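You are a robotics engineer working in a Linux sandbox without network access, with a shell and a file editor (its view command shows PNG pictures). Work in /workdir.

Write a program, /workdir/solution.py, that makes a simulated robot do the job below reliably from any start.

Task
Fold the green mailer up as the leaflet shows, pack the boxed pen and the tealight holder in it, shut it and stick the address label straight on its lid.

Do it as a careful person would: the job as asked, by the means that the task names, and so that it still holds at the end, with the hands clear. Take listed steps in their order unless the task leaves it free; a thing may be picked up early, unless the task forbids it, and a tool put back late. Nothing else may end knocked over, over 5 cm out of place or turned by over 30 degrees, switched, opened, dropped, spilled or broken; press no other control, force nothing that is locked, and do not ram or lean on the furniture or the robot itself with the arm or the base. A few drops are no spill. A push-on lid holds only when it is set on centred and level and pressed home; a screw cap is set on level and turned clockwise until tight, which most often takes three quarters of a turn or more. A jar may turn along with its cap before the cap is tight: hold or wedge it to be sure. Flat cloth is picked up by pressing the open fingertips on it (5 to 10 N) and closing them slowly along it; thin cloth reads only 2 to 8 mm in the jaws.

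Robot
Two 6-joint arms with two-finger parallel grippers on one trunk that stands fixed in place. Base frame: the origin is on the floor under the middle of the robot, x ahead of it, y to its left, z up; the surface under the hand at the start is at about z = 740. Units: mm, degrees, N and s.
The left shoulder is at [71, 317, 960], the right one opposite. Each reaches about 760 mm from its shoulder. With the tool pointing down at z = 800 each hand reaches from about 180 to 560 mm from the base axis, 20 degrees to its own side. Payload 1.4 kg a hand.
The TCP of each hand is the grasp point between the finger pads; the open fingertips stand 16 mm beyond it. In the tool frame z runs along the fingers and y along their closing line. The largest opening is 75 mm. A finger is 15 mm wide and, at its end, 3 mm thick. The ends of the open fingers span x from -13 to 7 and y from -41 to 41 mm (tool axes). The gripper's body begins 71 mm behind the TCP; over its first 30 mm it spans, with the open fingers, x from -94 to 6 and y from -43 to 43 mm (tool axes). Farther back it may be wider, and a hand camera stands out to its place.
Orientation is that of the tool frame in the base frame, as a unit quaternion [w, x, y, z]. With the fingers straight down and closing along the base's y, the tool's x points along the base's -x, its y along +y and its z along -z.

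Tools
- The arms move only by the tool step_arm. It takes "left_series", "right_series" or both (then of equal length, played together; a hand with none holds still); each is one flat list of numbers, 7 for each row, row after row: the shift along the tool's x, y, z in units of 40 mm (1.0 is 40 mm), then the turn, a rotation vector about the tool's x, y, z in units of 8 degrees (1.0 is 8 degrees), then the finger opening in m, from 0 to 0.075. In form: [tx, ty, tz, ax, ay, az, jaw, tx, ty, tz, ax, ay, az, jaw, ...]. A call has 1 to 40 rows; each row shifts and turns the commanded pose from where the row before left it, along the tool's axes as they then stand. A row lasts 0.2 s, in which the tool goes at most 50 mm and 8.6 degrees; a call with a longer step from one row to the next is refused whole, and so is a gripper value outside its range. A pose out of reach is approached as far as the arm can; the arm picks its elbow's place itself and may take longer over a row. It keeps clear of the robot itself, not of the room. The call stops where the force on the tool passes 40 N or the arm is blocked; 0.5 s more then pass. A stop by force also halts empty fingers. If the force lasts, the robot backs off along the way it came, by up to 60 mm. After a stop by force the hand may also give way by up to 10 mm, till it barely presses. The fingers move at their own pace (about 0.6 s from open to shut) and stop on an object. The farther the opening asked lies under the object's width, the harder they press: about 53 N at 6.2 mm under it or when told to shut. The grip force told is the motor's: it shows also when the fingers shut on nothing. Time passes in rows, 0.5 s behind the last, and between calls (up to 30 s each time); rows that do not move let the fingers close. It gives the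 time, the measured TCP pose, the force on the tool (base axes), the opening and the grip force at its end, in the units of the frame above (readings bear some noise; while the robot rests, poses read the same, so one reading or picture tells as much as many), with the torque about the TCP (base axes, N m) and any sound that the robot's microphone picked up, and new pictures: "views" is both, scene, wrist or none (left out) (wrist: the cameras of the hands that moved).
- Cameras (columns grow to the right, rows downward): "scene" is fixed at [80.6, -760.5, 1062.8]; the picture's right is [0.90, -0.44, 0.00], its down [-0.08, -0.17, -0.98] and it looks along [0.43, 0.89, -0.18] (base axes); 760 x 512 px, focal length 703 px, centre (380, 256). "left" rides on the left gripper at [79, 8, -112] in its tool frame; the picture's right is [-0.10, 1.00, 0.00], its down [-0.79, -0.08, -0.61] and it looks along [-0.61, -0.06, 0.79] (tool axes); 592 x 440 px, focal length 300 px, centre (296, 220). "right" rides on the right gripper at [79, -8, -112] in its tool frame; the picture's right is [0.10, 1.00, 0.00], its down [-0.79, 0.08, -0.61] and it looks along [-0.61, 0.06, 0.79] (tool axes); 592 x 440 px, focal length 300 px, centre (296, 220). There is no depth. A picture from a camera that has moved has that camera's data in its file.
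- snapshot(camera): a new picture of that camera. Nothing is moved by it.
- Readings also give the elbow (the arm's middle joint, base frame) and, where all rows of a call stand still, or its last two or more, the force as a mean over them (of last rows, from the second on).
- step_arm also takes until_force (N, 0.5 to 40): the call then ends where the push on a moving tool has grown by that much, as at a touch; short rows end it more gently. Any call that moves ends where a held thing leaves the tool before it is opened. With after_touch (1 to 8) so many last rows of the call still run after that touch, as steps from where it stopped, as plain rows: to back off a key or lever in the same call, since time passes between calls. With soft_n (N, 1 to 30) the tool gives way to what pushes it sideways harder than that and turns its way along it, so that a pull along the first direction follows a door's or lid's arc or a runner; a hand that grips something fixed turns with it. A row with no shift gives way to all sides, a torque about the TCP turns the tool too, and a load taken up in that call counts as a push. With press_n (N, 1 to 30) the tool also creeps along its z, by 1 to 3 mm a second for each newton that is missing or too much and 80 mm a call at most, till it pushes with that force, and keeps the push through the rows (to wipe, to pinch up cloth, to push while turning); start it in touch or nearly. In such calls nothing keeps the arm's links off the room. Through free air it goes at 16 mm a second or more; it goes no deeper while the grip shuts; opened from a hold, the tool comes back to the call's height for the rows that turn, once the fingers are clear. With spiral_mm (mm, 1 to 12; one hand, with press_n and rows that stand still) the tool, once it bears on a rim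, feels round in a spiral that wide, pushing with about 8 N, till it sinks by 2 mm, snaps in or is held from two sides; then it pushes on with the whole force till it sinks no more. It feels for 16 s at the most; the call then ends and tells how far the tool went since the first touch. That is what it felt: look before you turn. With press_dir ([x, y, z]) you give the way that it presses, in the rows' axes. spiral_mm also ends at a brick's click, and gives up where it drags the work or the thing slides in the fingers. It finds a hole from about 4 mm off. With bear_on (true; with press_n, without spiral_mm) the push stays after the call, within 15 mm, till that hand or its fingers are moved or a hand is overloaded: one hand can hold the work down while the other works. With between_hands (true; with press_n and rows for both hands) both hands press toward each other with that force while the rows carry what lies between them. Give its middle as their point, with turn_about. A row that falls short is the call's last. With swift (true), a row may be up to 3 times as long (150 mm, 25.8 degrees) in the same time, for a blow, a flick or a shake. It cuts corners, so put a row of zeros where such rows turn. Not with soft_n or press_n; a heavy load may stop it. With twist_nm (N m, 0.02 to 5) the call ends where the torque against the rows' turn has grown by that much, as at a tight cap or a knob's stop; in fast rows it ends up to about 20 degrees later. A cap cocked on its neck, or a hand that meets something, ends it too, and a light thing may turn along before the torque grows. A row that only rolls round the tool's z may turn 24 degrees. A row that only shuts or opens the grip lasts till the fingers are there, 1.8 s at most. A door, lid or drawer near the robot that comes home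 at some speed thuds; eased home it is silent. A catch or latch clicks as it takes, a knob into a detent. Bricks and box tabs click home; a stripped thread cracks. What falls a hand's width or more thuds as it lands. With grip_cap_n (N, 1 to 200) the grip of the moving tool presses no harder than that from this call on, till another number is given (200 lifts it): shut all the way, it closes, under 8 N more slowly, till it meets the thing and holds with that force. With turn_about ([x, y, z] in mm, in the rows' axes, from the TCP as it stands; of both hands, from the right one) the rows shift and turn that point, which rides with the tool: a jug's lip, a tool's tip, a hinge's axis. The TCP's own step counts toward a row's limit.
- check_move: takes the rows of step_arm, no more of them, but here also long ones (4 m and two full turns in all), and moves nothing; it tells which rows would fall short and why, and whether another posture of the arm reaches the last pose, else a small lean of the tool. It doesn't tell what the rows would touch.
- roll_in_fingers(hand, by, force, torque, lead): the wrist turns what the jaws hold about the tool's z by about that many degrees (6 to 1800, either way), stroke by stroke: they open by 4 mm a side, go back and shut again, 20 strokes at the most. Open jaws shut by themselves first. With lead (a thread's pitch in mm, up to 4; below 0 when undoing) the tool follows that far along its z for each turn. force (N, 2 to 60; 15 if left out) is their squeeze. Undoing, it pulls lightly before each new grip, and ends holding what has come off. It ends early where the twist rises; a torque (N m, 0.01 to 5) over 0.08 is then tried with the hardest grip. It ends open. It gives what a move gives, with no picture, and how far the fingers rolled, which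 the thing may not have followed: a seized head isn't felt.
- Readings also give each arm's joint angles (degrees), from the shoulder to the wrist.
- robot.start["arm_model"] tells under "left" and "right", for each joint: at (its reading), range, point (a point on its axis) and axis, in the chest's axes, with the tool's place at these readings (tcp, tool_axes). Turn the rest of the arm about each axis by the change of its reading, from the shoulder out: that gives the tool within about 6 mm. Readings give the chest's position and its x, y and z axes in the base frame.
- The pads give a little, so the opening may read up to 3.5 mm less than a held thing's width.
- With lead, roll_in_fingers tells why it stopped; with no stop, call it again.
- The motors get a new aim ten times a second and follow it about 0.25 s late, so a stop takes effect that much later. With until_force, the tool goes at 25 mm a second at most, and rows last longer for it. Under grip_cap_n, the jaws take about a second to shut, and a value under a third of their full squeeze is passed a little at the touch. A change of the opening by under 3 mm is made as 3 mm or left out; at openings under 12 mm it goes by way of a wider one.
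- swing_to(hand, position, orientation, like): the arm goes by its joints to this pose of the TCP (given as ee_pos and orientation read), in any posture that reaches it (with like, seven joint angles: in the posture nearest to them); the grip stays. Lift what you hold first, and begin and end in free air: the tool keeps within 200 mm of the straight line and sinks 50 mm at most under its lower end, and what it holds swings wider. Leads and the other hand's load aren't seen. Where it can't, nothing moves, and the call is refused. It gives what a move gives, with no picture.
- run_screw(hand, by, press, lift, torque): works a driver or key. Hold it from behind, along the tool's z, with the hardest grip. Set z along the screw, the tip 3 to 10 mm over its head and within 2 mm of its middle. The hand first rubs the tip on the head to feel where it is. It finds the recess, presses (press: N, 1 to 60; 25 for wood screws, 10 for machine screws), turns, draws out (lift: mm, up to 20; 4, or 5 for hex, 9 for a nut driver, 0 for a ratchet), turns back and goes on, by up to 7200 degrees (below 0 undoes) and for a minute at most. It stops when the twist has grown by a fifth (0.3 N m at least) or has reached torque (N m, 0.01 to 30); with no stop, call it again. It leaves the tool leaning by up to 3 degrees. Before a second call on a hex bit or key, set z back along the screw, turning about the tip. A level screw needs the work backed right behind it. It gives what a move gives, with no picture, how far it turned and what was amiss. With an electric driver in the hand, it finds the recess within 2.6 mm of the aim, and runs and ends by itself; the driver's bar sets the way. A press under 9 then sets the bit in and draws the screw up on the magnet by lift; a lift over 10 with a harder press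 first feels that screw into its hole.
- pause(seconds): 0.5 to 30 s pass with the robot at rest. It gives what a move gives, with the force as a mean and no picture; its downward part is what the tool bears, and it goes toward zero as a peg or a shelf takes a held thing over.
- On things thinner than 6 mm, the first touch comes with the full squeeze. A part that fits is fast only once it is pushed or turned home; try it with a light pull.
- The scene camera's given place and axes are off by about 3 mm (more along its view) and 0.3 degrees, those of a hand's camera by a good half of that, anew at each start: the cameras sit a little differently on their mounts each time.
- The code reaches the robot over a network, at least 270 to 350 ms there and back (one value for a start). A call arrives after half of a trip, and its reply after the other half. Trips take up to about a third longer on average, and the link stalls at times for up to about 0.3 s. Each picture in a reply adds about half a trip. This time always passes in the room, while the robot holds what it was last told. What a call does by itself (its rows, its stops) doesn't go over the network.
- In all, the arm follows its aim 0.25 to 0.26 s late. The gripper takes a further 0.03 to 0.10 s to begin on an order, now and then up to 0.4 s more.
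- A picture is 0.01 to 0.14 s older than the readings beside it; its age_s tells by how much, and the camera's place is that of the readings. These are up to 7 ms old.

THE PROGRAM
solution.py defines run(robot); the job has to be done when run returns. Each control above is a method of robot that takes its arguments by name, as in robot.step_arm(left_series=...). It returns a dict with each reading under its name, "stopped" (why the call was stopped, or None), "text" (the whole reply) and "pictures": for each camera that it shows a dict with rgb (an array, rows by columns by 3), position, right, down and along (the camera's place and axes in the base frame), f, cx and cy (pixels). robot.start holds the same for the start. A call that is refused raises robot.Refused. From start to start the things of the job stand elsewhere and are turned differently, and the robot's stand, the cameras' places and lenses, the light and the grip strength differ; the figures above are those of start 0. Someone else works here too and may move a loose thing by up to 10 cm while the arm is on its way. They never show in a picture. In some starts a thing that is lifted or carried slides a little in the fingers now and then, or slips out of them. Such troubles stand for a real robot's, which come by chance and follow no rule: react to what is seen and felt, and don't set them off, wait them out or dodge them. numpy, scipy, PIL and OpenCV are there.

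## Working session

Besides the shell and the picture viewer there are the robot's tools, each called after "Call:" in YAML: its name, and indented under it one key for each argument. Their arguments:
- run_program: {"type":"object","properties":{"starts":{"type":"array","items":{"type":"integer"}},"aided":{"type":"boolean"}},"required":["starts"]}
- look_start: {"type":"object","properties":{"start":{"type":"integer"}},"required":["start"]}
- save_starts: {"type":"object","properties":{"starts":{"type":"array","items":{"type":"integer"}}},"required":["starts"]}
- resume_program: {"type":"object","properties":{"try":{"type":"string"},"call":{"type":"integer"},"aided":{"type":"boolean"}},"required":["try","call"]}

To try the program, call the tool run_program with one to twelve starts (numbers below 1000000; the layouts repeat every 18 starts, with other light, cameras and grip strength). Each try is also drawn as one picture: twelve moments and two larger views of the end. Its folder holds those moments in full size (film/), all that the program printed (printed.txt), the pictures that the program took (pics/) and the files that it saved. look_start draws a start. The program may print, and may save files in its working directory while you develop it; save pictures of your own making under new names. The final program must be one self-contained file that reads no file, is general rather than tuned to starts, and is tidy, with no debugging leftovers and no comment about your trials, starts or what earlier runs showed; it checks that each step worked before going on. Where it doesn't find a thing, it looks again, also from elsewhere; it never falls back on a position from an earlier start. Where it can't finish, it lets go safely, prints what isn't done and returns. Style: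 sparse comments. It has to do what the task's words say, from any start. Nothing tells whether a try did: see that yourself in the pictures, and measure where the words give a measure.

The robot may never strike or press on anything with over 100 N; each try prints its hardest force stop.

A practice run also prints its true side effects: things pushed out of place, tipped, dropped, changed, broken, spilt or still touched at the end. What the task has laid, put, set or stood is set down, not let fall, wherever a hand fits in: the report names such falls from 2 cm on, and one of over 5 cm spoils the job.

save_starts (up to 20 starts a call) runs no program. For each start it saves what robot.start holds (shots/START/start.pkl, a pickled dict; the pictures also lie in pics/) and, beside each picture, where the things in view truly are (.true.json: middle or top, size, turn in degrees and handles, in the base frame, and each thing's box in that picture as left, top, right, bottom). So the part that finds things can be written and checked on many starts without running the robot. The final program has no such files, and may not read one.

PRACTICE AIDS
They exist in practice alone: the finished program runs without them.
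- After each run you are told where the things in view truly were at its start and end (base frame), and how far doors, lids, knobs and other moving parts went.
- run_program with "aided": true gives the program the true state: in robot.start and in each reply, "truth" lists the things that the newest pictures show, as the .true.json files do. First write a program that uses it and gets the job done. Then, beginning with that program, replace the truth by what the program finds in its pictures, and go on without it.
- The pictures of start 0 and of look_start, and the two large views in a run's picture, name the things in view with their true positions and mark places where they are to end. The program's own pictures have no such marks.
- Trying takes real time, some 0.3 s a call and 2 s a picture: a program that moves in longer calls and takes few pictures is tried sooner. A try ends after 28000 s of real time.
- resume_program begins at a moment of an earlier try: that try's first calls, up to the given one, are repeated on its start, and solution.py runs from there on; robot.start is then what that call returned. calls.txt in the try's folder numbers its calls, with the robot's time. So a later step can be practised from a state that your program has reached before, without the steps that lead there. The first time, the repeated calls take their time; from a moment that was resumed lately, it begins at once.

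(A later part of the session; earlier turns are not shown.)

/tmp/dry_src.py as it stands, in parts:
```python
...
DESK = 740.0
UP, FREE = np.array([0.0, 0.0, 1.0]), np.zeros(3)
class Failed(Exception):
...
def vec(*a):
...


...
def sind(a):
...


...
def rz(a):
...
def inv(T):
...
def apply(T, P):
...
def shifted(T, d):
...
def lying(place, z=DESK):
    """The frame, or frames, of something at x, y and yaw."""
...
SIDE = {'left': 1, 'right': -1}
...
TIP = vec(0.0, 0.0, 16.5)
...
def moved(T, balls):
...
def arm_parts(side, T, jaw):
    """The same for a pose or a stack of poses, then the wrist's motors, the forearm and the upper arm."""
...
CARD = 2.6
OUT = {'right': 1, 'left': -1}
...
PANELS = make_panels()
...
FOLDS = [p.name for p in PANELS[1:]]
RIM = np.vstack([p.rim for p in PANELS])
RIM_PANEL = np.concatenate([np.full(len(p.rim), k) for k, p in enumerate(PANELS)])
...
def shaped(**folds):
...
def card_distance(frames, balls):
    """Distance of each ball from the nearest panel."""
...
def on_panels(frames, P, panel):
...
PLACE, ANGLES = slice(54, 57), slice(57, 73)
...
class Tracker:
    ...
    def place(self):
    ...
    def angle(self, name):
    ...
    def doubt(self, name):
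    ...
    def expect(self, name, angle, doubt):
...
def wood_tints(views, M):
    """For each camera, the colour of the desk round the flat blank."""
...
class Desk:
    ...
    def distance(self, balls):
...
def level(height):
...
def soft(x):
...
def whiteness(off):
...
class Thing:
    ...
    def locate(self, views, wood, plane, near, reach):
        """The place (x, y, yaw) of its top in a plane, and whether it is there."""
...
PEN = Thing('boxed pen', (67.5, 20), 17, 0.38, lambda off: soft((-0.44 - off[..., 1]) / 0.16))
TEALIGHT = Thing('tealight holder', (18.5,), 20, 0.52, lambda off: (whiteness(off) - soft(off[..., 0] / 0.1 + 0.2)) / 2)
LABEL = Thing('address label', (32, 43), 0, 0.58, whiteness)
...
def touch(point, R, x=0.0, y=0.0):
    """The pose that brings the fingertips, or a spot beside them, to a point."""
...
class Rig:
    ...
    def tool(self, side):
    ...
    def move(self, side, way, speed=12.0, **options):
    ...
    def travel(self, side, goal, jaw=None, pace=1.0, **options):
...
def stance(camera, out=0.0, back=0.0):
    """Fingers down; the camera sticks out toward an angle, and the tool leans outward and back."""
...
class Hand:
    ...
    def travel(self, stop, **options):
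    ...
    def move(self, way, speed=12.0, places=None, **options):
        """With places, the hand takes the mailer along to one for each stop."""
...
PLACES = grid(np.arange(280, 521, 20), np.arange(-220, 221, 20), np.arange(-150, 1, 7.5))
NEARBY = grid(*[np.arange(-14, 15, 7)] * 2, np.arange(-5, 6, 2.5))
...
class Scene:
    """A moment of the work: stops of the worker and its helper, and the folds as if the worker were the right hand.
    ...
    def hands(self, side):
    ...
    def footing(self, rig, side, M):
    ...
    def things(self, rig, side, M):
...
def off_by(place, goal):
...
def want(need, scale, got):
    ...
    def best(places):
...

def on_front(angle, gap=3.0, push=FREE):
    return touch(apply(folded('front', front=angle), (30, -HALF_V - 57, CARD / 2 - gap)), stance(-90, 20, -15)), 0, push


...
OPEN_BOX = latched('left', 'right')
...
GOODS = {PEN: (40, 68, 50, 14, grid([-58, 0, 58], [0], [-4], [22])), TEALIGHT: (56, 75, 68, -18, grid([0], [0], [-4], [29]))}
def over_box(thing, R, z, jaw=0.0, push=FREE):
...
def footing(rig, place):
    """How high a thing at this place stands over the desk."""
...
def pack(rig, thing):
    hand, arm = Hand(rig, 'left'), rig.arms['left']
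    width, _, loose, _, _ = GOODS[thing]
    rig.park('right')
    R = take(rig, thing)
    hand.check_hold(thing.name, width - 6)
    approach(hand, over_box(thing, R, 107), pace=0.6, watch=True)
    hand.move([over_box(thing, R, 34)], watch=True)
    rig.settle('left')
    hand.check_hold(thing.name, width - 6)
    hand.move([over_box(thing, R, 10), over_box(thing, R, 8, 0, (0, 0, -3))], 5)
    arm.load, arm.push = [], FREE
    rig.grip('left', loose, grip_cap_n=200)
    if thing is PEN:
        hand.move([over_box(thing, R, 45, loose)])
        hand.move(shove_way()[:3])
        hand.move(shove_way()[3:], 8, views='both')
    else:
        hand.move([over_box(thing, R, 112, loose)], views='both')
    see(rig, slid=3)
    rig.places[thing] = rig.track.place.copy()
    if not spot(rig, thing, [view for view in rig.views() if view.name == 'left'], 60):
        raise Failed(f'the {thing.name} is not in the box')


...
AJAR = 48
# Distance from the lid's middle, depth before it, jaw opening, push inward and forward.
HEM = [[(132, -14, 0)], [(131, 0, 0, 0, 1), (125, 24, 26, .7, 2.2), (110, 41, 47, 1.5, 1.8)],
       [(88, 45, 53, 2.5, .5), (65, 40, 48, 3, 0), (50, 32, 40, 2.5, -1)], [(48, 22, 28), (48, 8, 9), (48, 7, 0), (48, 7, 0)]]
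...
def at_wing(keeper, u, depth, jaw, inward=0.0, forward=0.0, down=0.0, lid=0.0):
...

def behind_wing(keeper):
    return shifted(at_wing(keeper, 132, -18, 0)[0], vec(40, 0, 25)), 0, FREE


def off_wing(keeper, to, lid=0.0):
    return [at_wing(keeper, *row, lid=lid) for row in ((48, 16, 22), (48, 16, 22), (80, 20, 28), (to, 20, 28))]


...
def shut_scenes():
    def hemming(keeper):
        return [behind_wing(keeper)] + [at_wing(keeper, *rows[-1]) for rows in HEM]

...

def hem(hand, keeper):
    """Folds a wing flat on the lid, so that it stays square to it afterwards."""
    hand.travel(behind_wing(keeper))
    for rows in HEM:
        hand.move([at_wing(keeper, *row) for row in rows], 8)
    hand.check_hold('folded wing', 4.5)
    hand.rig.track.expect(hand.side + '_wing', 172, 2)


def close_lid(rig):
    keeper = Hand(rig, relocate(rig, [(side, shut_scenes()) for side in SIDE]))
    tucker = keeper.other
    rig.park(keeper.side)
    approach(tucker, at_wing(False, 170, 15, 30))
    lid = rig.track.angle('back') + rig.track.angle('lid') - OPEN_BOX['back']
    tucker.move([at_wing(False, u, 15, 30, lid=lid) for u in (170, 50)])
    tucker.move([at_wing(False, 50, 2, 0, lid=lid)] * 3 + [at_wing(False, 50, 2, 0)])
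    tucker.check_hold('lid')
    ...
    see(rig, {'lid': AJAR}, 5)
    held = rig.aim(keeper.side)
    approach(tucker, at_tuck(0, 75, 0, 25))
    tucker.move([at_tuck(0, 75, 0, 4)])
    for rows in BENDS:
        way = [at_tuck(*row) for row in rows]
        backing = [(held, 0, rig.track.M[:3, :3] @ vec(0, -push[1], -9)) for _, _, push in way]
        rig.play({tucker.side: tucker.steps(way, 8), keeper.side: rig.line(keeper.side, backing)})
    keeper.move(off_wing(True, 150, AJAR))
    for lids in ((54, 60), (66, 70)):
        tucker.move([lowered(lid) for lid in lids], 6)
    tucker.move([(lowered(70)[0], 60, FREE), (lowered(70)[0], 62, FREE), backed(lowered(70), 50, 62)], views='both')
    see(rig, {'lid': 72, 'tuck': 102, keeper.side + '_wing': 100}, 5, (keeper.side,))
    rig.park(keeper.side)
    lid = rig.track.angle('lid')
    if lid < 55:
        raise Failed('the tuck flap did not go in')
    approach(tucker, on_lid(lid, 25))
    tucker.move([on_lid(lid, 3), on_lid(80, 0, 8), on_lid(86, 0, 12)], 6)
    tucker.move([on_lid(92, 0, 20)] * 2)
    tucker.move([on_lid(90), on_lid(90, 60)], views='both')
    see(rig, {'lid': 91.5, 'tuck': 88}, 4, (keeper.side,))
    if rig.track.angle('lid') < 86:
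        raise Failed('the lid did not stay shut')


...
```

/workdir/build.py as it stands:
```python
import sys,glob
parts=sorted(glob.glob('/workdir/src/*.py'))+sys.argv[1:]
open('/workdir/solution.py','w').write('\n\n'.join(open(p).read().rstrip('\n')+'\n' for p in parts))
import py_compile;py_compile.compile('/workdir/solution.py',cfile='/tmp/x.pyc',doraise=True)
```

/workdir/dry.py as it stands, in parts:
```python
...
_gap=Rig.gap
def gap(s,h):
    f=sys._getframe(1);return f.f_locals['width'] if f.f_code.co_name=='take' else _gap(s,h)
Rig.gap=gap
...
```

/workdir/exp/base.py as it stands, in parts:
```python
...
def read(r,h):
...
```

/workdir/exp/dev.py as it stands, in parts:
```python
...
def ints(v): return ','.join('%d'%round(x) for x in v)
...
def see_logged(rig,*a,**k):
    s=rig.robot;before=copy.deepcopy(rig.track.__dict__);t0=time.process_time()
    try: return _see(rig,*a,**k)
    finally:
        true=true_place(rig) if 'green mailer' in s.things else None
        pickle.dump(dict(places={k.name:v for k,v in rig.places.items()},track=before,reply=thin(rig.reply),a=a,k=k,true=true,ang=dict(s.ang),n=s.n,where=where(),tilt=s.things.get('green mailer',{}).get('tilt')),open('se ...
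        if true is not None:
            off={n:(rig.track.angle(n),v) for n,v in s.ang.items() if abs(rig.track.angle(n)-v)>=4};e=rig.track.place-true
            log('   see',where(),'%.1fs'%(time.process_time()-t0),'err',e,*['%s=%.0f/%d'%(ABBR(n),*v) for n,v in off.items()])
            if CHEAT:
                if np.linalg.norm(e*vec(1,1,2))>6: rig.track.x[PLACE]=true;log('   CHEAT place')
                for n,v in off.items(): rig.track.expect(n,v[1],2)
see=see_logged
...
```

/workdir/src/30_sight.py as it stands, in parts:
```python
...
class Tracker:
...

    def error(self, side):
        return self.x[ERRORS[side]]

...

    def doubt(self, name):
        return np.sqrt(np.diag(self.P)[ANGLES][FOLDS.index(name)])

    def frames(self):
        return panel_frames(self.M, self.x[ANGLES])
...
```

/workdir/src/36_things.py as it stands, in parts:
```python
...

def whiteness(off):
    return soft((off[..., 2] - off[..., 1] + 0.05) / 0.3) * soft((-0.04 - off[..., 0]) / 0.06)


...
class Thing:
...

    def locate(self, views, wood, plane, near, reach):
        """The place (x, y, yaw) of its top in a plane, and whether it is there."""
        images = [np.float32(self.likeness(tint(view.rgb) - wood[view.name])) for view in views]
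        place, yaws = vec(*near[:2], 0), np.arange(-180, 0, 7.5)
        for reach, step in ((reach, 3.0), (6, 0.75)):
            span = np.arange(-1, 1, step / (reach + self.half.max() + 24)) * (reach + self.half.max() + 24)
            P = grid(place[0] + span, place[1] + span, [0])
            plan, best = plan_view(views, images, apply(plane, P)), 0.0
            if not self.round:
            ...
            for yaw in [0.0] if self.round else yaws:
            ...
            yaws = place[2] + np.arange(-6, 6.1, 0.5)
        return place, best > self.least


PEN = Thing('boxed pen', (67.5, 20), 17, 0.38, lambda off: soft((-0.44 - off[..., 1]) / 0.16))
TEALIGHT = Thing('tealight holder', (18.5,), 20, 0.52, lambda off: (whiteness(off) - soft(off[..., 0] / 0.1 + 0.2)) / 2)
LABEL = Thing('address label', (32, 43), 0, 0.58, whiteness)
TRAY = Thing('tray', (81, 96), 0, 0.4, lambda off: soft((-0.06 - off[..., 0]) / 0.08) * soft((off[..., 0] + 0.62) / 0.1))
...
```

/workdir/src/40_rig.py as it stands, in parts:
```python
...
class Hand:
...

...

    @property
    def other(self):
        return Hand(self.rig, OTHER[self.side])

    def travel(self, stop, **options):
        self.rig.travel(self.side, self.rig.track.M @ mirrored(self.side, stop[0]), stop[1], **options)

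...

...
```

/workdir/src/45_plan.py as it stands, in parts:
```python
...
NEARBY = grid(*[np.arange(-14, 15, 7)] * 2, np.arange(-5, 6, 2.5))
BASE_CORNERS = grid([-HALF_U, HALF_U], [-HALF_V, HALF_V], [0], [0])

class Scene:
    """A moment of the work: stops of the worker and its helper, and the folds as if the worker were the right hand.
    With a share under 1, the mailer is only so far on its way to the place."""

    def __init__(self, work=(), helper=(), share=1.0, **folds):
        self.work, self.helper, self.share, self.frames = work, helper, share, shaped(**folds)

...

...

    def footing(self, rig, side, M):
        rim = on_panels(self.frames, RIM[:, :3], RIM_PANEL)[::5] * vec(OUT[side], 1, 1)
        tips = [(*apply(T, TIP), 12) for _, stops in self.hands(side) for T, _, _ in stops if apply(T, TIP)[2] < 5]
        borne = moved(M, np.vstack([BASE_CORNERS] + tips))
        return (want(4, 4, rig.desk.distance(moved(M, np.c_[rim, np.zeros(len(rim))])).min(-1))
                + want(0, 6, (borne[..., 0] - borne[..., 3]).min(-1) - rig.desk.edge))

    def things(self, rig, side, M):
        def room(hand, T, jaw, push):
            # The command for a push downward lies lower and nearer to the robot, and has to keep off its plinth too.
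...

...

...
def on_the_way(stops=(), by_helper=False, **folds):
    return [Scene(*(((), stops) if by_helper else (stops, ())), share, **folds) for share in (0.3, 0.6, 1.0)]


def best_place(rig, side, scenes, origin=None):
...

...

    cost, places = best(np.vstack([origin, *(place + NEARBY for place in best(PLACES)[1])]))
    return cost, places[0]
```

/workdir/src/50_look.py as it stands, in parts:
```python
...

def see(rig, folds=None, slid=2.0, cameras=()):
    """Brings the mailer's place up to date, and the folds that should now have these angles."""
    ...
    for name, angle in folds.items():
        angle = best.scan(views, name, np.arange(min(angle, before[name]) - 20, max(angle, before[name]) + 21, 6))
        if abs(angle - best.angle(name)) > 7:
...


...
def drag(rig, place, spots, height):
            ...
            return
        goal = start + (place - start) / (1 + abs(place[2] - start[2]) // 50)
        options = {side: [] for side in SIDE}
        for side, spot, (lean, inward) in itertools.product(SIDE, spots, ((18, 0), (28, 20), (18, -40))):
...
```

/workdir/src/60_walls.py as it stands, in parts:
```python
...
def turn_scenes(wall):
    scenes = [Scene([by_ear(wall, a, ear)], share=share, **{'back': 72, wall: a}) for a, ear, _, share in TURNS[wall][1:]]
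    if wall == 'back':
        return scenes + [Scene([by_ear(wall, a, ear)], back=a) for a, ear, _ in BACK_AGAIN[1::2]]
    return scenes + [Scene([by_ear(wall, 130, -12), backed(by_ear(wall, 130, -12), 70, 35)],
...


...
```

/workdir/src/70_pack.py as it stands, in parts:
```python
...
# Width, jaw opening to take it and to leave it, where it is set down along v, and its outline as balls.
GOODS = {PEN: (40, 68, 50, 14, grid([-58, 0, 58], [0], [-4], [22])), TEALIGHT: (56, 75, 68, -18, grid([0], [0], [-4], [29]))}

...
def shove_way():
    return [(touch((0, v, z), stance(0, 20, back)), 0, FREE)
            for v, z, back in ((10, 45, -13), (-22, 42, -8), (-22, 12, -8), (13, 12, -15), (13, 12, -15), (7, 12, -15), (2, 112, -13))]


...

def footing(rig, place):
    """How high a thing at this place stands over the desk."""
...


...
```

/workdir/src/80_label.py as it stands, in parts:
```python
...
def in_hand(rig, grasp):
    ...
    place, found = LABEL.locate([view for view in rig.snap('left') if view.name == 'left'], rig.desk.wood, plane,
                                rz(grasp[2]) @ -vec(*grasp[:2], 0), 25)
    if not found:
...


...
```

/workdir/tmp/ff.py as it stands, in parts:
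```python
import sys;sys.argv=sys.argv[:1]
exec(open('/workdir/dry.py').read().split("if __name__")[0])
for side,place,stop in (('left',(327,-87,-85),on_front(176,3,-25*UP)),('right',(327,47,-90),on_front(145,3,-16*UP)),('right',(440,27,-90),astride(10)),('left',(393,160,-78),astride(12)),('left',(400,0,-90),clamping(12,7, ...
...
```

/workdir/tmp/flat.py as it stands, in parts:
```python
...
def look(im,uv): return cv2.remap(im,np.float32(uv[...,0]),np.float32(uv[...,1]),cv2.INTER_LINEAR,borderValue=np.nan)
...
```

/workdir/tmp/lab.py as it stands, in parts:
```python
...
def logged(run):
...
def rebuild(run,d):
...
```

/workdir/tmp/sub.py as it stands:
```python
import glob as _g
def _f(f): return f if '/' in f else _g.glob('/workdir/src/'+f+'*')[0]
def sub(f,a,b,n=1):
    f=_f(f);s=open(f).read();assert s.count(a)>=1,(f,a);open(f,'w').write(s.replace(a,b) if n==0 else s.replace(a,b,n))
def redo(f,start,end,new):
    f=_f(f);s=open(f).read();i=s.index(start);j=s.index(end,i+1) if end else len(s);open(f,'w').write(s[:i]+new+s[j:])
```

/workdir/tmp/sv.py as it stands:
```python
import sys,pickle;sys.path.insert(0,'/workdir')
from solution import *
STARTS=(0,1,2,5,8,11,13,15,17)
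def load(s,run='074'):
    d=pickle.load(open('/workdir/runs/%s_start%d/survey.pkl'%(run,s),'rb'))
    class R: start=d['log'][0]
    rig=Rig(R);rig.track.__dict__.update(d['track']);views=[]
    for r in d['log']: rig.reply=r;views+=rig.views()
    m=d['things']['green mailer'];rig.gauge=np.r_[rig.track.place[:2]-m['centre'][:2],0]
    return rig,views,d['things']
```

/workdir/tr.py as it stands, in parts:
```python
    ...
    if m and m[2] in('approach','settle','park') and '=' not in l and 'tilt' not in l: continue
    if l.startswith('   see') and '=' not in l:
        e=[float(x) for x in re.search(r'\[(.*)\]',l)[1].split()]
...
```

View /tmp/m.png

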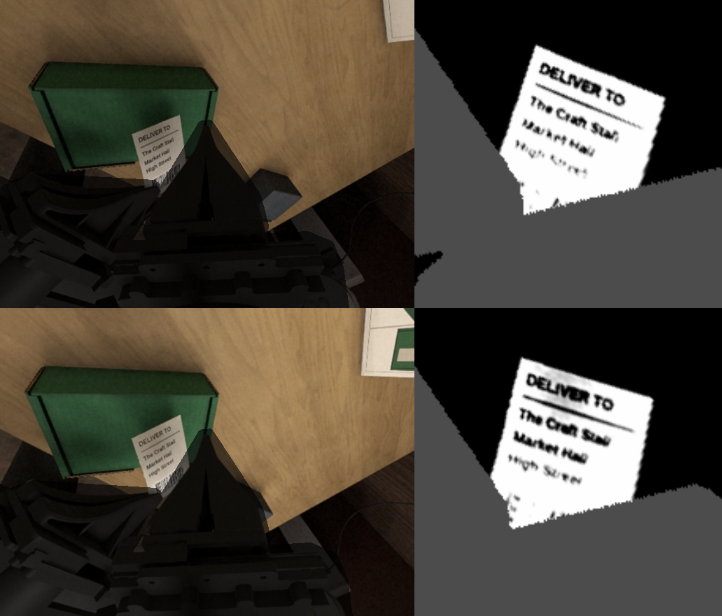

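```bash
cd /workdir && cat > /tmp/ed.py <<'EOF'
exec(open('tmp/sub.py').read())
# things
sub('36_','''def whiteness(off):
    return soft((off[..., 2] - off[..., 1] + 0.05) / 0.3) * soft((-0.04 - off[..., 0]) / 0.06)
''','''def paleness(off, light):
    """Grey, and not much darker than this."""
    red, yellow, green = np.moveaxis(off, -1, 0)
    return soft((green - yellow - light) / 0.3) * soft((-0.04 - red) / 0.06) * soft((red + 0.45) / 0.1)
''')
sub('36_',"(whiteness(off) - soft(off[..., 0] / 0.1 + 0.2)) / 2)","(paleness(off, -0.6) - soft(off[..., 0] / 0.1 + 0.2)) / 2)")
sub('36_',"0, 0.58, whiteness)","0, 0.58, lambda off: paleness(off, 0))")
sub('36_',"def locate(self, views, wood, plane, near, reach):","def locate(self, views, wood, plane, near, reach, shown=1.0):")
sub('36_','and whether it is there."""','and whether it is there; only this share of it need show."""')
sub('36_',"best > self.least","best > self.least * shown")
sub('80_',"rz(grasp[2]) @ -vec(*grasp[:2], 0), 25)","rz(grasp[2]) @ -vec(*grasp[:2], 0), 25, 0.6)")
# plan
redo('45_','    def footing(','    def things(','''    def footing(self, rig, side, M):
        rim = on_panels(self.frames, OUTLINE[:, :3], OUTLINE_PANEL) * vec(OUT[side], 1, 1)
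        room = rig.desk.distance(moved(M, np.c_[rim, np.zeros(len(rim))])).min(-1)
        tips = [(*apply(T, TIP), 12) for _, stops in self.hands(side) for T, _, _ in stops if apply(T, TIP)[2] < 5]
        borne = moved(M, np.vstack([BASE_CORNERS] + tips))
        return (want(11, 3.5, room) + self.sway * want(0, 35, room)
                + want(0, 6, (borne[..., 0] - borne[..., 3]).min(-1) - rig.desk.edge))

''')
sub('45_','''BASE_CORNERS =''','''OUTLINE = np.vstack([RIM[::4, :3]] + [panel.corners for panel in PANELS])
OUTLINE_PANEL = np.concatenate([RIM_PANEL[::4]] + [np.full(len(panel.corners), k) for k, panel in enumerate(PANELS)])
BASE_CORNERS =''')
sub('45_','OUTLINE[:, :3]','OUTLINE')
sub('45_','''only so far on its way to the place."""''','''only so far on its way to the place; one that may sway wants more room."""''')
sub('45_','''share=1.0, **folds):
        self.work, self.helper, self.share, self.frames = work, helper, share, shaped(**folds)''','''share=1.0, sway=0.3, **folds):
        self.work, self.helper, self.share, self.sway, self.frames = work, helper, share, sway, shaped(**folds)''')
sub('45_','''    return [Scene(*(((), stops) if by_helper else (stops, ())), share, **folds) for share in (0.3, 0.6, 1.0)]''',
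'''    scenes = [Scene(*(((), stops) if by_helper else (stops, ())), share, **folds) for share in (0.33, 0.67, 1.0)]
    return scenes + [Scene(share=share, **folds) for share in (0.17, 0.5, 0.83)]''')
sub('45_','''    cost, places = best(np.vstack([origin, *(place + NEARBY for place in best(PLACES)[1])]))
    return cost, places[0]
''','''    cost, places = best(np.vstack([origin, *(place + NEARBY for place in best(PLACES)[1])]))
    return cost, places[0]


def detour(rig, goal):
    """The next place on a way that takes the mailer past everything to the goal."""
    scene, start, via = Scene(**rig.track.folds), rig.track.place, np.vstack([goal, PLACES])
    via = via[off_by(via, start) + off_by(via, goal) < off_by(start, goal) + 250]
    path = [a + share * (b - a) for a, b in ((start, via), (via, goal)) for share in np.linspace(0.2, 1, 7)]
    cost = np.max([scene.footing(rig, 'right', lying(places)) for places in path], 0)
    return via[np.argmin(cost + (off_by(via, start) + off_by(via, goal)) / 100 + (off_by(via, goal) > 0))]
''')
sub('30_','''    def doubt(self, name):
        return np.sqrt(np.diag(self.P)[ANGLES][FOLDS.index(name)])

''','')
sub('30_','''    def error(self, side):''','''    @property
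    def folds(self):
        return dict(zip(FOLDS, self.x[ANGLES]))

    def error(self, side):''')
sub('50_','''        goal = start + (place - start) / (1 + abs(place[2] - start[2]) // 50)
''','''        goal = detour(rig, place)
        goal = start + (goal - start) / (1 + abs(goal[2] - start[2]) // 50)
''')
sub('50_',"def see(rig, folds=None, slid=2.0, cameras=()):","def see(rig, folds=None, slid=2.0, cameras=(), span=20):")
sub('50_',"np.arange(min(angle, before[name]) - 20, max(angle, before[name]) + 21, 6)","np.arange(min(angle, before[name]) - span, max(angle, before[name]) + span + 1, 6)")
sub('60_',"share=share, **{'back': 72, wall: a})","share=share, sway=1.5, **{'back': 72, wall: a})")
sub('60_',"    if wall == 'back':\n        return scenes","    scenes += [Scene(share=share, sway=1.5, **{'back': 72, wall: 30}) for share in (0.1, 0.35)]\n    if wall == 'back':\n        return scenes")
sub('70_',"(56, 75, 68, -18,","(56, 75, 68, -22,")
sub('70_',"(13, 12, -15), (13, 12, -15)","(16, 12, -15), (16, 12, -15)")
EOF
python3 /tmp/ed.py; grep -n "doubt(" src/*.py exp/dev.py; python3 build.py exp/dev.py; cat > /tmp/t.py <<'EOF'
exec(open('tmp/lab.py').read())
for run in ('084_start1','084_start3','084_start4','084_start5','084_start7','084_start9'):
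    for d in [d for d in logged(run) if 'pack:' in d['where']]:
        rig=rebuild(run,d);see(rig);V=[v for v in rig.views() if v.name=='left'];o=[]
        for th in (PEN,TEALIGHT):
            least=th.least;r=[]
            for l in (1.5,1.25,1,.75):
                p,f=th.locate(V,rig.desk.wood,level(CARD+th.height),rig.track.place,60,l)
                if f: break
            o.append((l if f else 0,apply(inv(rig.track.M),(*p[:2],0))[:2].round()))
        print(run,*o)
exec(open('/workdir/tmp/sv.py').read())
for s in STARTS:
    rig,views,th=load(s);W=wood_tints(views,rig.track.M);o=[]
    for t,foot in ((TEALIGHT,9),(LABEL,75)):
        for l in (1.5,1.25,1):
            p,f=t.locate(views,W,level(foot+t.height),(450,0),620,l)
            if f: break
        o.append((l if f else 0,(p[:2]-th[t.name]['centre'][:2]-rig.gauge[:2]).round()))
    print(s,*o)
R=stance(-90,0,-22)
for v in (-18,-22,-26):
  for back in (-22,-14):
    print(v,back,[[round(card_distance(shaped(**OPEN_BOX),p).min()) for p in arm_parts('right',touch((0,v,z),stance(-90,0,back)),68)[:6]] for z in (8,60)])
EOF
python3 /tmp/t.py
```

```text
084_start1 (1.5, array([ 3., 34.])) (0, array([23., 48.]))
084_start1 (1.5, array([ 2., 34.])) (1.25, array([ -3., -19.]))
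084_start3 (1.5, array([ 3., 32.])) (0, array([23., 47.]))
084_start3 (1.5, array([ 2., 34.])) (1.25, array([ -1., -16.]))
084_start4 (1.5, array([-2., 35.])) (0, array([19., 50.]))
084_start4 (1.5, array([-4., 37.])) (1.25, array([ -2., -20.]))
084_start5 (1.5, array([ 7., 32.])) (0, array([24., 16.]))
084_start5 (1.5, array([ 6., 33.])) (1.25, array([ -1., -18.]))
084_start7 (1.5, array([ 5., 31.])) (0, array([23., 16.]))
084_start7 (1.5, array([ 3., 33.])) (1, array([ 3., -1.]))
084_start9 (1.5, array([-0., 33.])) (0, array([17., 19.]))
084_start9 (1.5, array([-2., 34.])) (1.25, array([ -2., -17.]))
0 (1.5, array([-2.,  1.])) (1.25, array([3., 2.]))
1 (1.5, array([3., 0.])) (1.25, array([-2.,  1.]))
2 (1.5, array([-2.,  0.])) (1.25, array([3., 2.]))
5 (1.25, array([-0.,  1.])) (1.25, array([0., 1.]))
8 (1.5, array([2., 1.])) (1.25, array([-3., -0.]))
11 (1.5, array([1., 0.])) (1.25, array([-0., -0.]))
13 (1.5, array([-0.,  1.])) (1.25, array([ 2., -0.]))
15 (1.5, array([ 0., -1.])) (1.25, array([ 1., -0.]))
17 (1.5, array([-1.,  1.])) (1.25, array([ 2., -1.]))
-18 -22 [[4, 4, 18, 47, 59, 74], [24, 24, 26, 55, 106, 100]]
-18 -14 [[4, 4, 8, 35, 62, 70], [9, 9, 9, 36, 94, 106]]
-22 -22 [[4, 4, 17, 45, 61, 78], [25, 25, 30, 59, 108, 100]]
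-22 -14 [[4, 4, 12, 39, 63, 73], [13, 13, 13, 40, 98, 109]]
-26 -22 [[2, 2, 16, 44, 63, 82], [21, 21, 34, 63, 110, 101]]
-26 -14 [[4, 4, 16, 43, 64, 76], [17, 17, 17, 44, 102, 111]]
```

```bash
cd /workdir && cat > /tmp/ed.py <<'EOF'
exec(open('tmp/sub.py').read())
sub('75_',"HEM = [[(132, -14, 0)], [(131, 0, 0, 0, 1),","HEM = [[(131, 0, 0, 0, 1),")
redo('75_','def behind_wing','def off_wing','''def behind_wing(keeper, angle=0.0):
    """The way to the back of a wing."""
    stop = at_wing(keeper, 132 + min(angle, 0) / 3, 50 * sind(min(angle, 0)) - 18, 0)
    return [(shifted(stop[0], vec(40, 4, 25)), 0, FREE), stop]


''')
sub('75_',"[behind_wing(keeper)] + [at_wing","behind_wing(keeper) + [at_wing")
redo('75_','def hem(','def close_lid','''def hem(hand, keeper):
    """Folds a wing flat on the lid, so that it stays square to it afterwards."""
    rig, wing = hand.rig, hand.side + '_wing'
    for _ in range(3):
        hand.travel(behind_wing(keeper, rig.track.angle(wing))[0], views='both')
        see(rig, {wing: -10}, span=35)
        hand.move(behind_wing(keeper, rig.track.angle(wing)), 8)
        for rows in HEM:
            hand.move([at_wing(keeper, *row) for row in rows], 8)
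        if rig.gap(hand.side) > 4.5:
            return rig.track.expect(wing, 172, 2)
        hand.move(off_wing(keeper, 175), views='both')
        see(rig, {wing: 30}, 8, span=60)
    raise Failed(f'the {hand.side} wing could not be folded')


''')
sub('75_',"""    keeper.move(off_wing(True, 150, AJAR))
""","""    keeper.move(off_wing(True, 150, AJAR))
    rig.track.expect(keeper.side + '_wing', 103, 3)
""")
sub('75_',"see(rig, {'lid': 72, 'tuck': 102, keeper.side + '_wing': 100}, 5, (keeper.side,))","see(rig, {'lid': 68, 'tuck': 103}, 8, (keeper.side,))")
sub('75_',"    if lid < 55:","    if lid < 48 or rig.track.angle('tuck') < 85:")
sub('75_',"see(rig, {'lid': 91.5, 'tuck': 88}, 4, (keeper.side,))\n    if rig.track.angle('lid') < 86:","see(rig, {'lid': 91.5, 'tuck': 88}, 10, (keeper.side,))\n    if rig.track.angle('lid') < 84:")
sub('70_',"""    hand.move([over_box(thing, R, 10), over_box(thing, R, 8, 0, (0, 0, -3))], 5)
""","""    for ahead in (0, -5, 5):
        hand.move([over_box(thing, R, z, 0, -down * UP, ahead) for z, down in ((30, 0), (10, 0), (8, 3))], 5)
        if apply(rig.tool('left'), TIP)[2] < DESK + 13:
            break
""")
sub('70_',"push=FREE):\n    return touch((0, GOODS[thing][3], z), R)","push=FREE, ahead=0.0):\n    return touch((0, GOODS[thing][3] + ahead, z), R)")
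sub('70_',"hand.move([over_box(thing, R, 45, loose)])","hand.move([over_box(thing, R, 45, loose, FREE, ahead)])")
sub('70_',"hand.move([over_box(thing, R, 112, loose)], views","hand.move([over_box(thing, R, 112, loose, FREE, ahead)], views")
f='/workdir/exp/dev.py'
sub(f,"t0=time.process_time()\n    try: return _see","t0=time.process_time();tips=lambda:{h:apply(inv(rig.track.M)@rig.tool(h),TIP) for h in SIDE};tb=tips()\n    try: return _see")
sub(f,"for n,v in off.items()])\n","for n,v in off.items()],*['%s>%s'%(h[0].upper(),ints(v-tb[h])) for h,v in tips().items() if np.linalg.norm(v-tb[h])>4 and np.linalg.norm(v)<330])\n")
sub('/workdir/tr.py',"l.startswith('   see') and '=' not in l:","l.startswith('   see') and '=' not in l and '>' not in l:")
EOF
python3 /tmp/ed.py; python3 build.py exp/dev.py; (python3 dry.py -v 0 2 5 13 > /tmp/d1.txt 2>&1 &  python3 dry.py 1 8 11 15 17 > /tmp/d2.txt 2>&1; wait); cat /tmp/d2.txt | cut -c1-200; grep -E "start|back wall|front wall|first side|FAIL" -A1 /tmp/d1.txt | cut -c1-260
```

```text
start 1 [298. -50. -93.] edge 156.0
   back wall [440.   0. -72.] thing 6 lcam turn_wall:1464 
   front wall [367. -27. -95.] ik 4 ldrag:1326 thing -7 lbody turn_wall:1464 
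   first side wall [427. -54. -98.] ik 7 rapproach:1295 
   lid [380.  73. -85.] FAILED the left wing could not be folded close_lid:1928 hem:1915
   calls 168 t 461 cpu 57
start 8 [339.   6. -57.] edge 156.0
   front wall [367.  33. -90.] ik 7 ldrag:1326 
   first side wall [433.  73. -82.] ik 4 lapproach:1295 thing 5 rmotor push_ears:1609 
   lid [380.  87. -82.] FAILED the left wing could not be folded close_lid:1928 hem:1915
   calls 164 t 445 cpu 57
start 11 [ 396. -167.  -57.] edge 186.0
   first side wall [ 346. -100. -108.] thing 3 rmotor roll_side:1620 
   second side wall [426. -47. -88.] ik 4 rpark:1070 
   pen [373.  54. -88.] ik 2 ltake:1814 
   lid [373.  54. -88.] FAILED the left wing could not be folded close_lid:1928 hem:1915
   calls 162 t 438 cpu 53
start 15 [ 403.   55. -123.] edge 180.0
   first side wall [313. 120. -65.] ik 6 lapproach:1295 
   lid [373.  73. -85.] FAILED the left wing could not be folded close_lid:1928 hem:1915
   calls 164 t 448 cpu 56
start 17 [ 444.   53. -103.] edge 324.0
   back wall [ 453.   54. -132.] thing 5 rlink2 take_ear:1449 
   first side wall [467.   6. -90.] ik 4 rapproach:1295 thing 6 rlink2 roll_side:1626 
   second side wall [433.  87. -82.] thing 2 rbody roll_side:1621 
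   lid [407.  47. -88.] FAILED the left wing could not be folded close_lid:1928 hem:1915
   calls 162 t 441 cpu 56
start 0 [387. 110. -75.] edge 276.0
   back wall [534. -20. -65.] ik 8 lapproach:1295 thing -4 lcam carry:1478  
         L6[380.  53. -68.] L6[494. 107. -42.] R8[ 366.  100. -102.] R7[ 494.   74. -148.] L11[534. -20. -65.] L9[380. 153. -70.] R13[440. 120. -55.]t1=4 R166[366.  87. -80.]r4=6 r5=20 t5=17 r8=20 t8=75 r9=21
   front wall [367.  94. -80.]  
         L3[534.  66. -85.] L9[367.  94. -80.] R4[447. 120. -72.] R173[366.  87. -80.]r4=11 r5=20 t5=17 r8=20 t8=75 r9=21
   first side wall [366. 146. -72.] ik 7 lapproach:1295 thing -1 rbody roll_side:1621  
         L24[433.  67. -82.]r11=7 r12=3 R23[366. 146. -72.]r0=4 a1=4 r12=4
--
   lid [380.  87. -82.] FAILED the left wing could not be folded close_lid:1928 hem:1915 
         L6[393.  73. -85.] L2[380.  87. -82.] R16[360. -74. -98.]t2=3 R11[367.  87. -75.]r0=4
--
start 2 [482. 130. -61.] edge 324.0
   back wall [534. -20. -62.] ik 3 lapproach:1295  
         L26[413.  40. -68.]r0=5 f0=3 r1=8 f1=3 f4=3 L7[506.  67. -45.] R62[ 393.   80. -102.]r0=3 f0=5 r1=23 f1=5 t1=10 f3=3 f4=5 f6=5 R9[ 534.   80. -142.] L12[534. -20. -62.] L22[413. 153. -70.]f0=3 t9=4 R9[447. 114. -55.]r0=3 R159[387.  87. -82.]r4=10 f4=3
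   front wall [400.  73. -82.]  
         L7[534.  87. -78.] L16[400.  73. -82.] R6[453. 106. -65.] R160[387.  87. -82.]r4=14 r5=37 f5=4 t5=6 r8=37 f8=4 t8=8 r9=36 f9=4
   first side wall [407. 140. -78.] ik 5 lapproach:1295 thing -0 rbody roll_side:1621  
         L152[433.  67. -82.]r11=134 r12=3 R40[407. 140. -78.]r0=9 a1=6 t2=3 r12=7
--
   lid [407.  47. -88.] FAILED the left wing could not be folded close_lid:1928 hem:1915 
         L3[407.  47. -88.] L3[407.  47. -88.] R7[407. -47. -92.] R7[407. -47. -92.]
--
start 5 [396.  44. -21.] edge 186.0
   back wall [ 440.  113. -130.]  
         L4[300.   0. -65.] L22[400.  20. -52.]r2=3 R7[273.  60. -92.] R11[ 426.   60. -132.] L5[ 440.  113. -130.] L14[360.  27. -90.] R88[ 513.  134. -122.]r0=22 t1=25 t2=17 t3=17 t4=4 R197[ 380. -200. -110.]r0=4 f1=25 f2=25 f3=25 f4=25 f5=25 f8=23 r9=3 f9=2
   front wall [360.  34. -90.]  
         L3[ 460.   60. -115.] L12[360.  34. -90.] R4[500.  66. -90.] R158[387.  53. -85.]r4=14 r5=17 t5=20 r8=17 t8=67 r9=7 t9=4
   first side wall [313. 113. -65.] ik 5 lapproach:1295 thing 3 rbody roll_side:1621  
         L49[414.  40. -85.]r11=3 t11=25 r12=4 R24[313. 113. -65.]f5=7
--
   lid [373.  73. -85.] FAILED the left wing could not be folded close_lid:1928 hem:1915 
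         L9[394.  54. -88.]t10=4 L2[373.  73. -85.] R13[ 367.  -93. -100.]t10=4 R7[354.  53. -78.]
--
start 13 [ 318. -145.  -64.] edge 180.0
   back wall [ 434. -127.  -48.] thing -1 lcam let_go:1004  
         L3[ 306. -173.  -62.] L5[ 427. -200.  -60.] R4[ 293. -100. -112.] R20[ 466. -147. -132.] L100[ 486. -167.  -78.]r0=23 t1=5 t2=15 t3=45 r4=8 L238[386. 120. -78.]f0=25 f1=25 f2=25 f3=25 f4=25 f5=25 f6=7 f7=25 f8=23 f9=23 t9=4 R21[ 434. -127.  -48.]r1=6 
   front wall [ 347. -107.  -90.] thing -2 rmotor turn_wall:1464  
         L6[ 433. -160. -100.] L238[347. 107. -80.]f0=25 f1=25 f2=25 f3=25 f4=25 f5=25 f6=6 f7=25 f8=23 f9=23 t9=7 R3[453. -93. -52.] R40[ 347. -107.  -90.]f3=3 t4=4 t8=6 r9=10
   first side wall [ 327. -120. -112.] ik 2 rapproach:1295 thing 4 rmotor roll_side:1620  
         L21[ 327. -120. -112.]t2=4 r11=6 R206[ 393. -140. -105.]r1=3 t2=67 r3=3 r5=24 r6=6 r7=6 r11=72 r12=7
--
   lid [366. -13. -98.] FAILED the left wing could not be folded close_lid:1928 hem:1915 
         L4[366. -13. -98.] L31[420. -26. -95.]t10=22 R4[380. -86. -98.] R28[414. -47. -92.]t10=22
```

```bash
cd /workdir && python3 - <<'EOF'
exec(open('tmp/sub.py').read())
sub('/workdir/dry.py',"else _gap(s,h)","else 7 if f.f_code.co_name=='hem' else _gap(s,h)")
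EOF
python3 dry.py 8 | cut -c1-200; python3 build.py exp/dev.py
```

```text
start 8 [339.   6. -57.] edge 156.0
   front wall [367.  33. -90.] ik 7 ldrag:1326 
   first side wall [433.  73. -82.] ik 4 lapproach:1295 thing 5 rmotor push_ears:1609 
   calls 209 t 581 cpu 60
```

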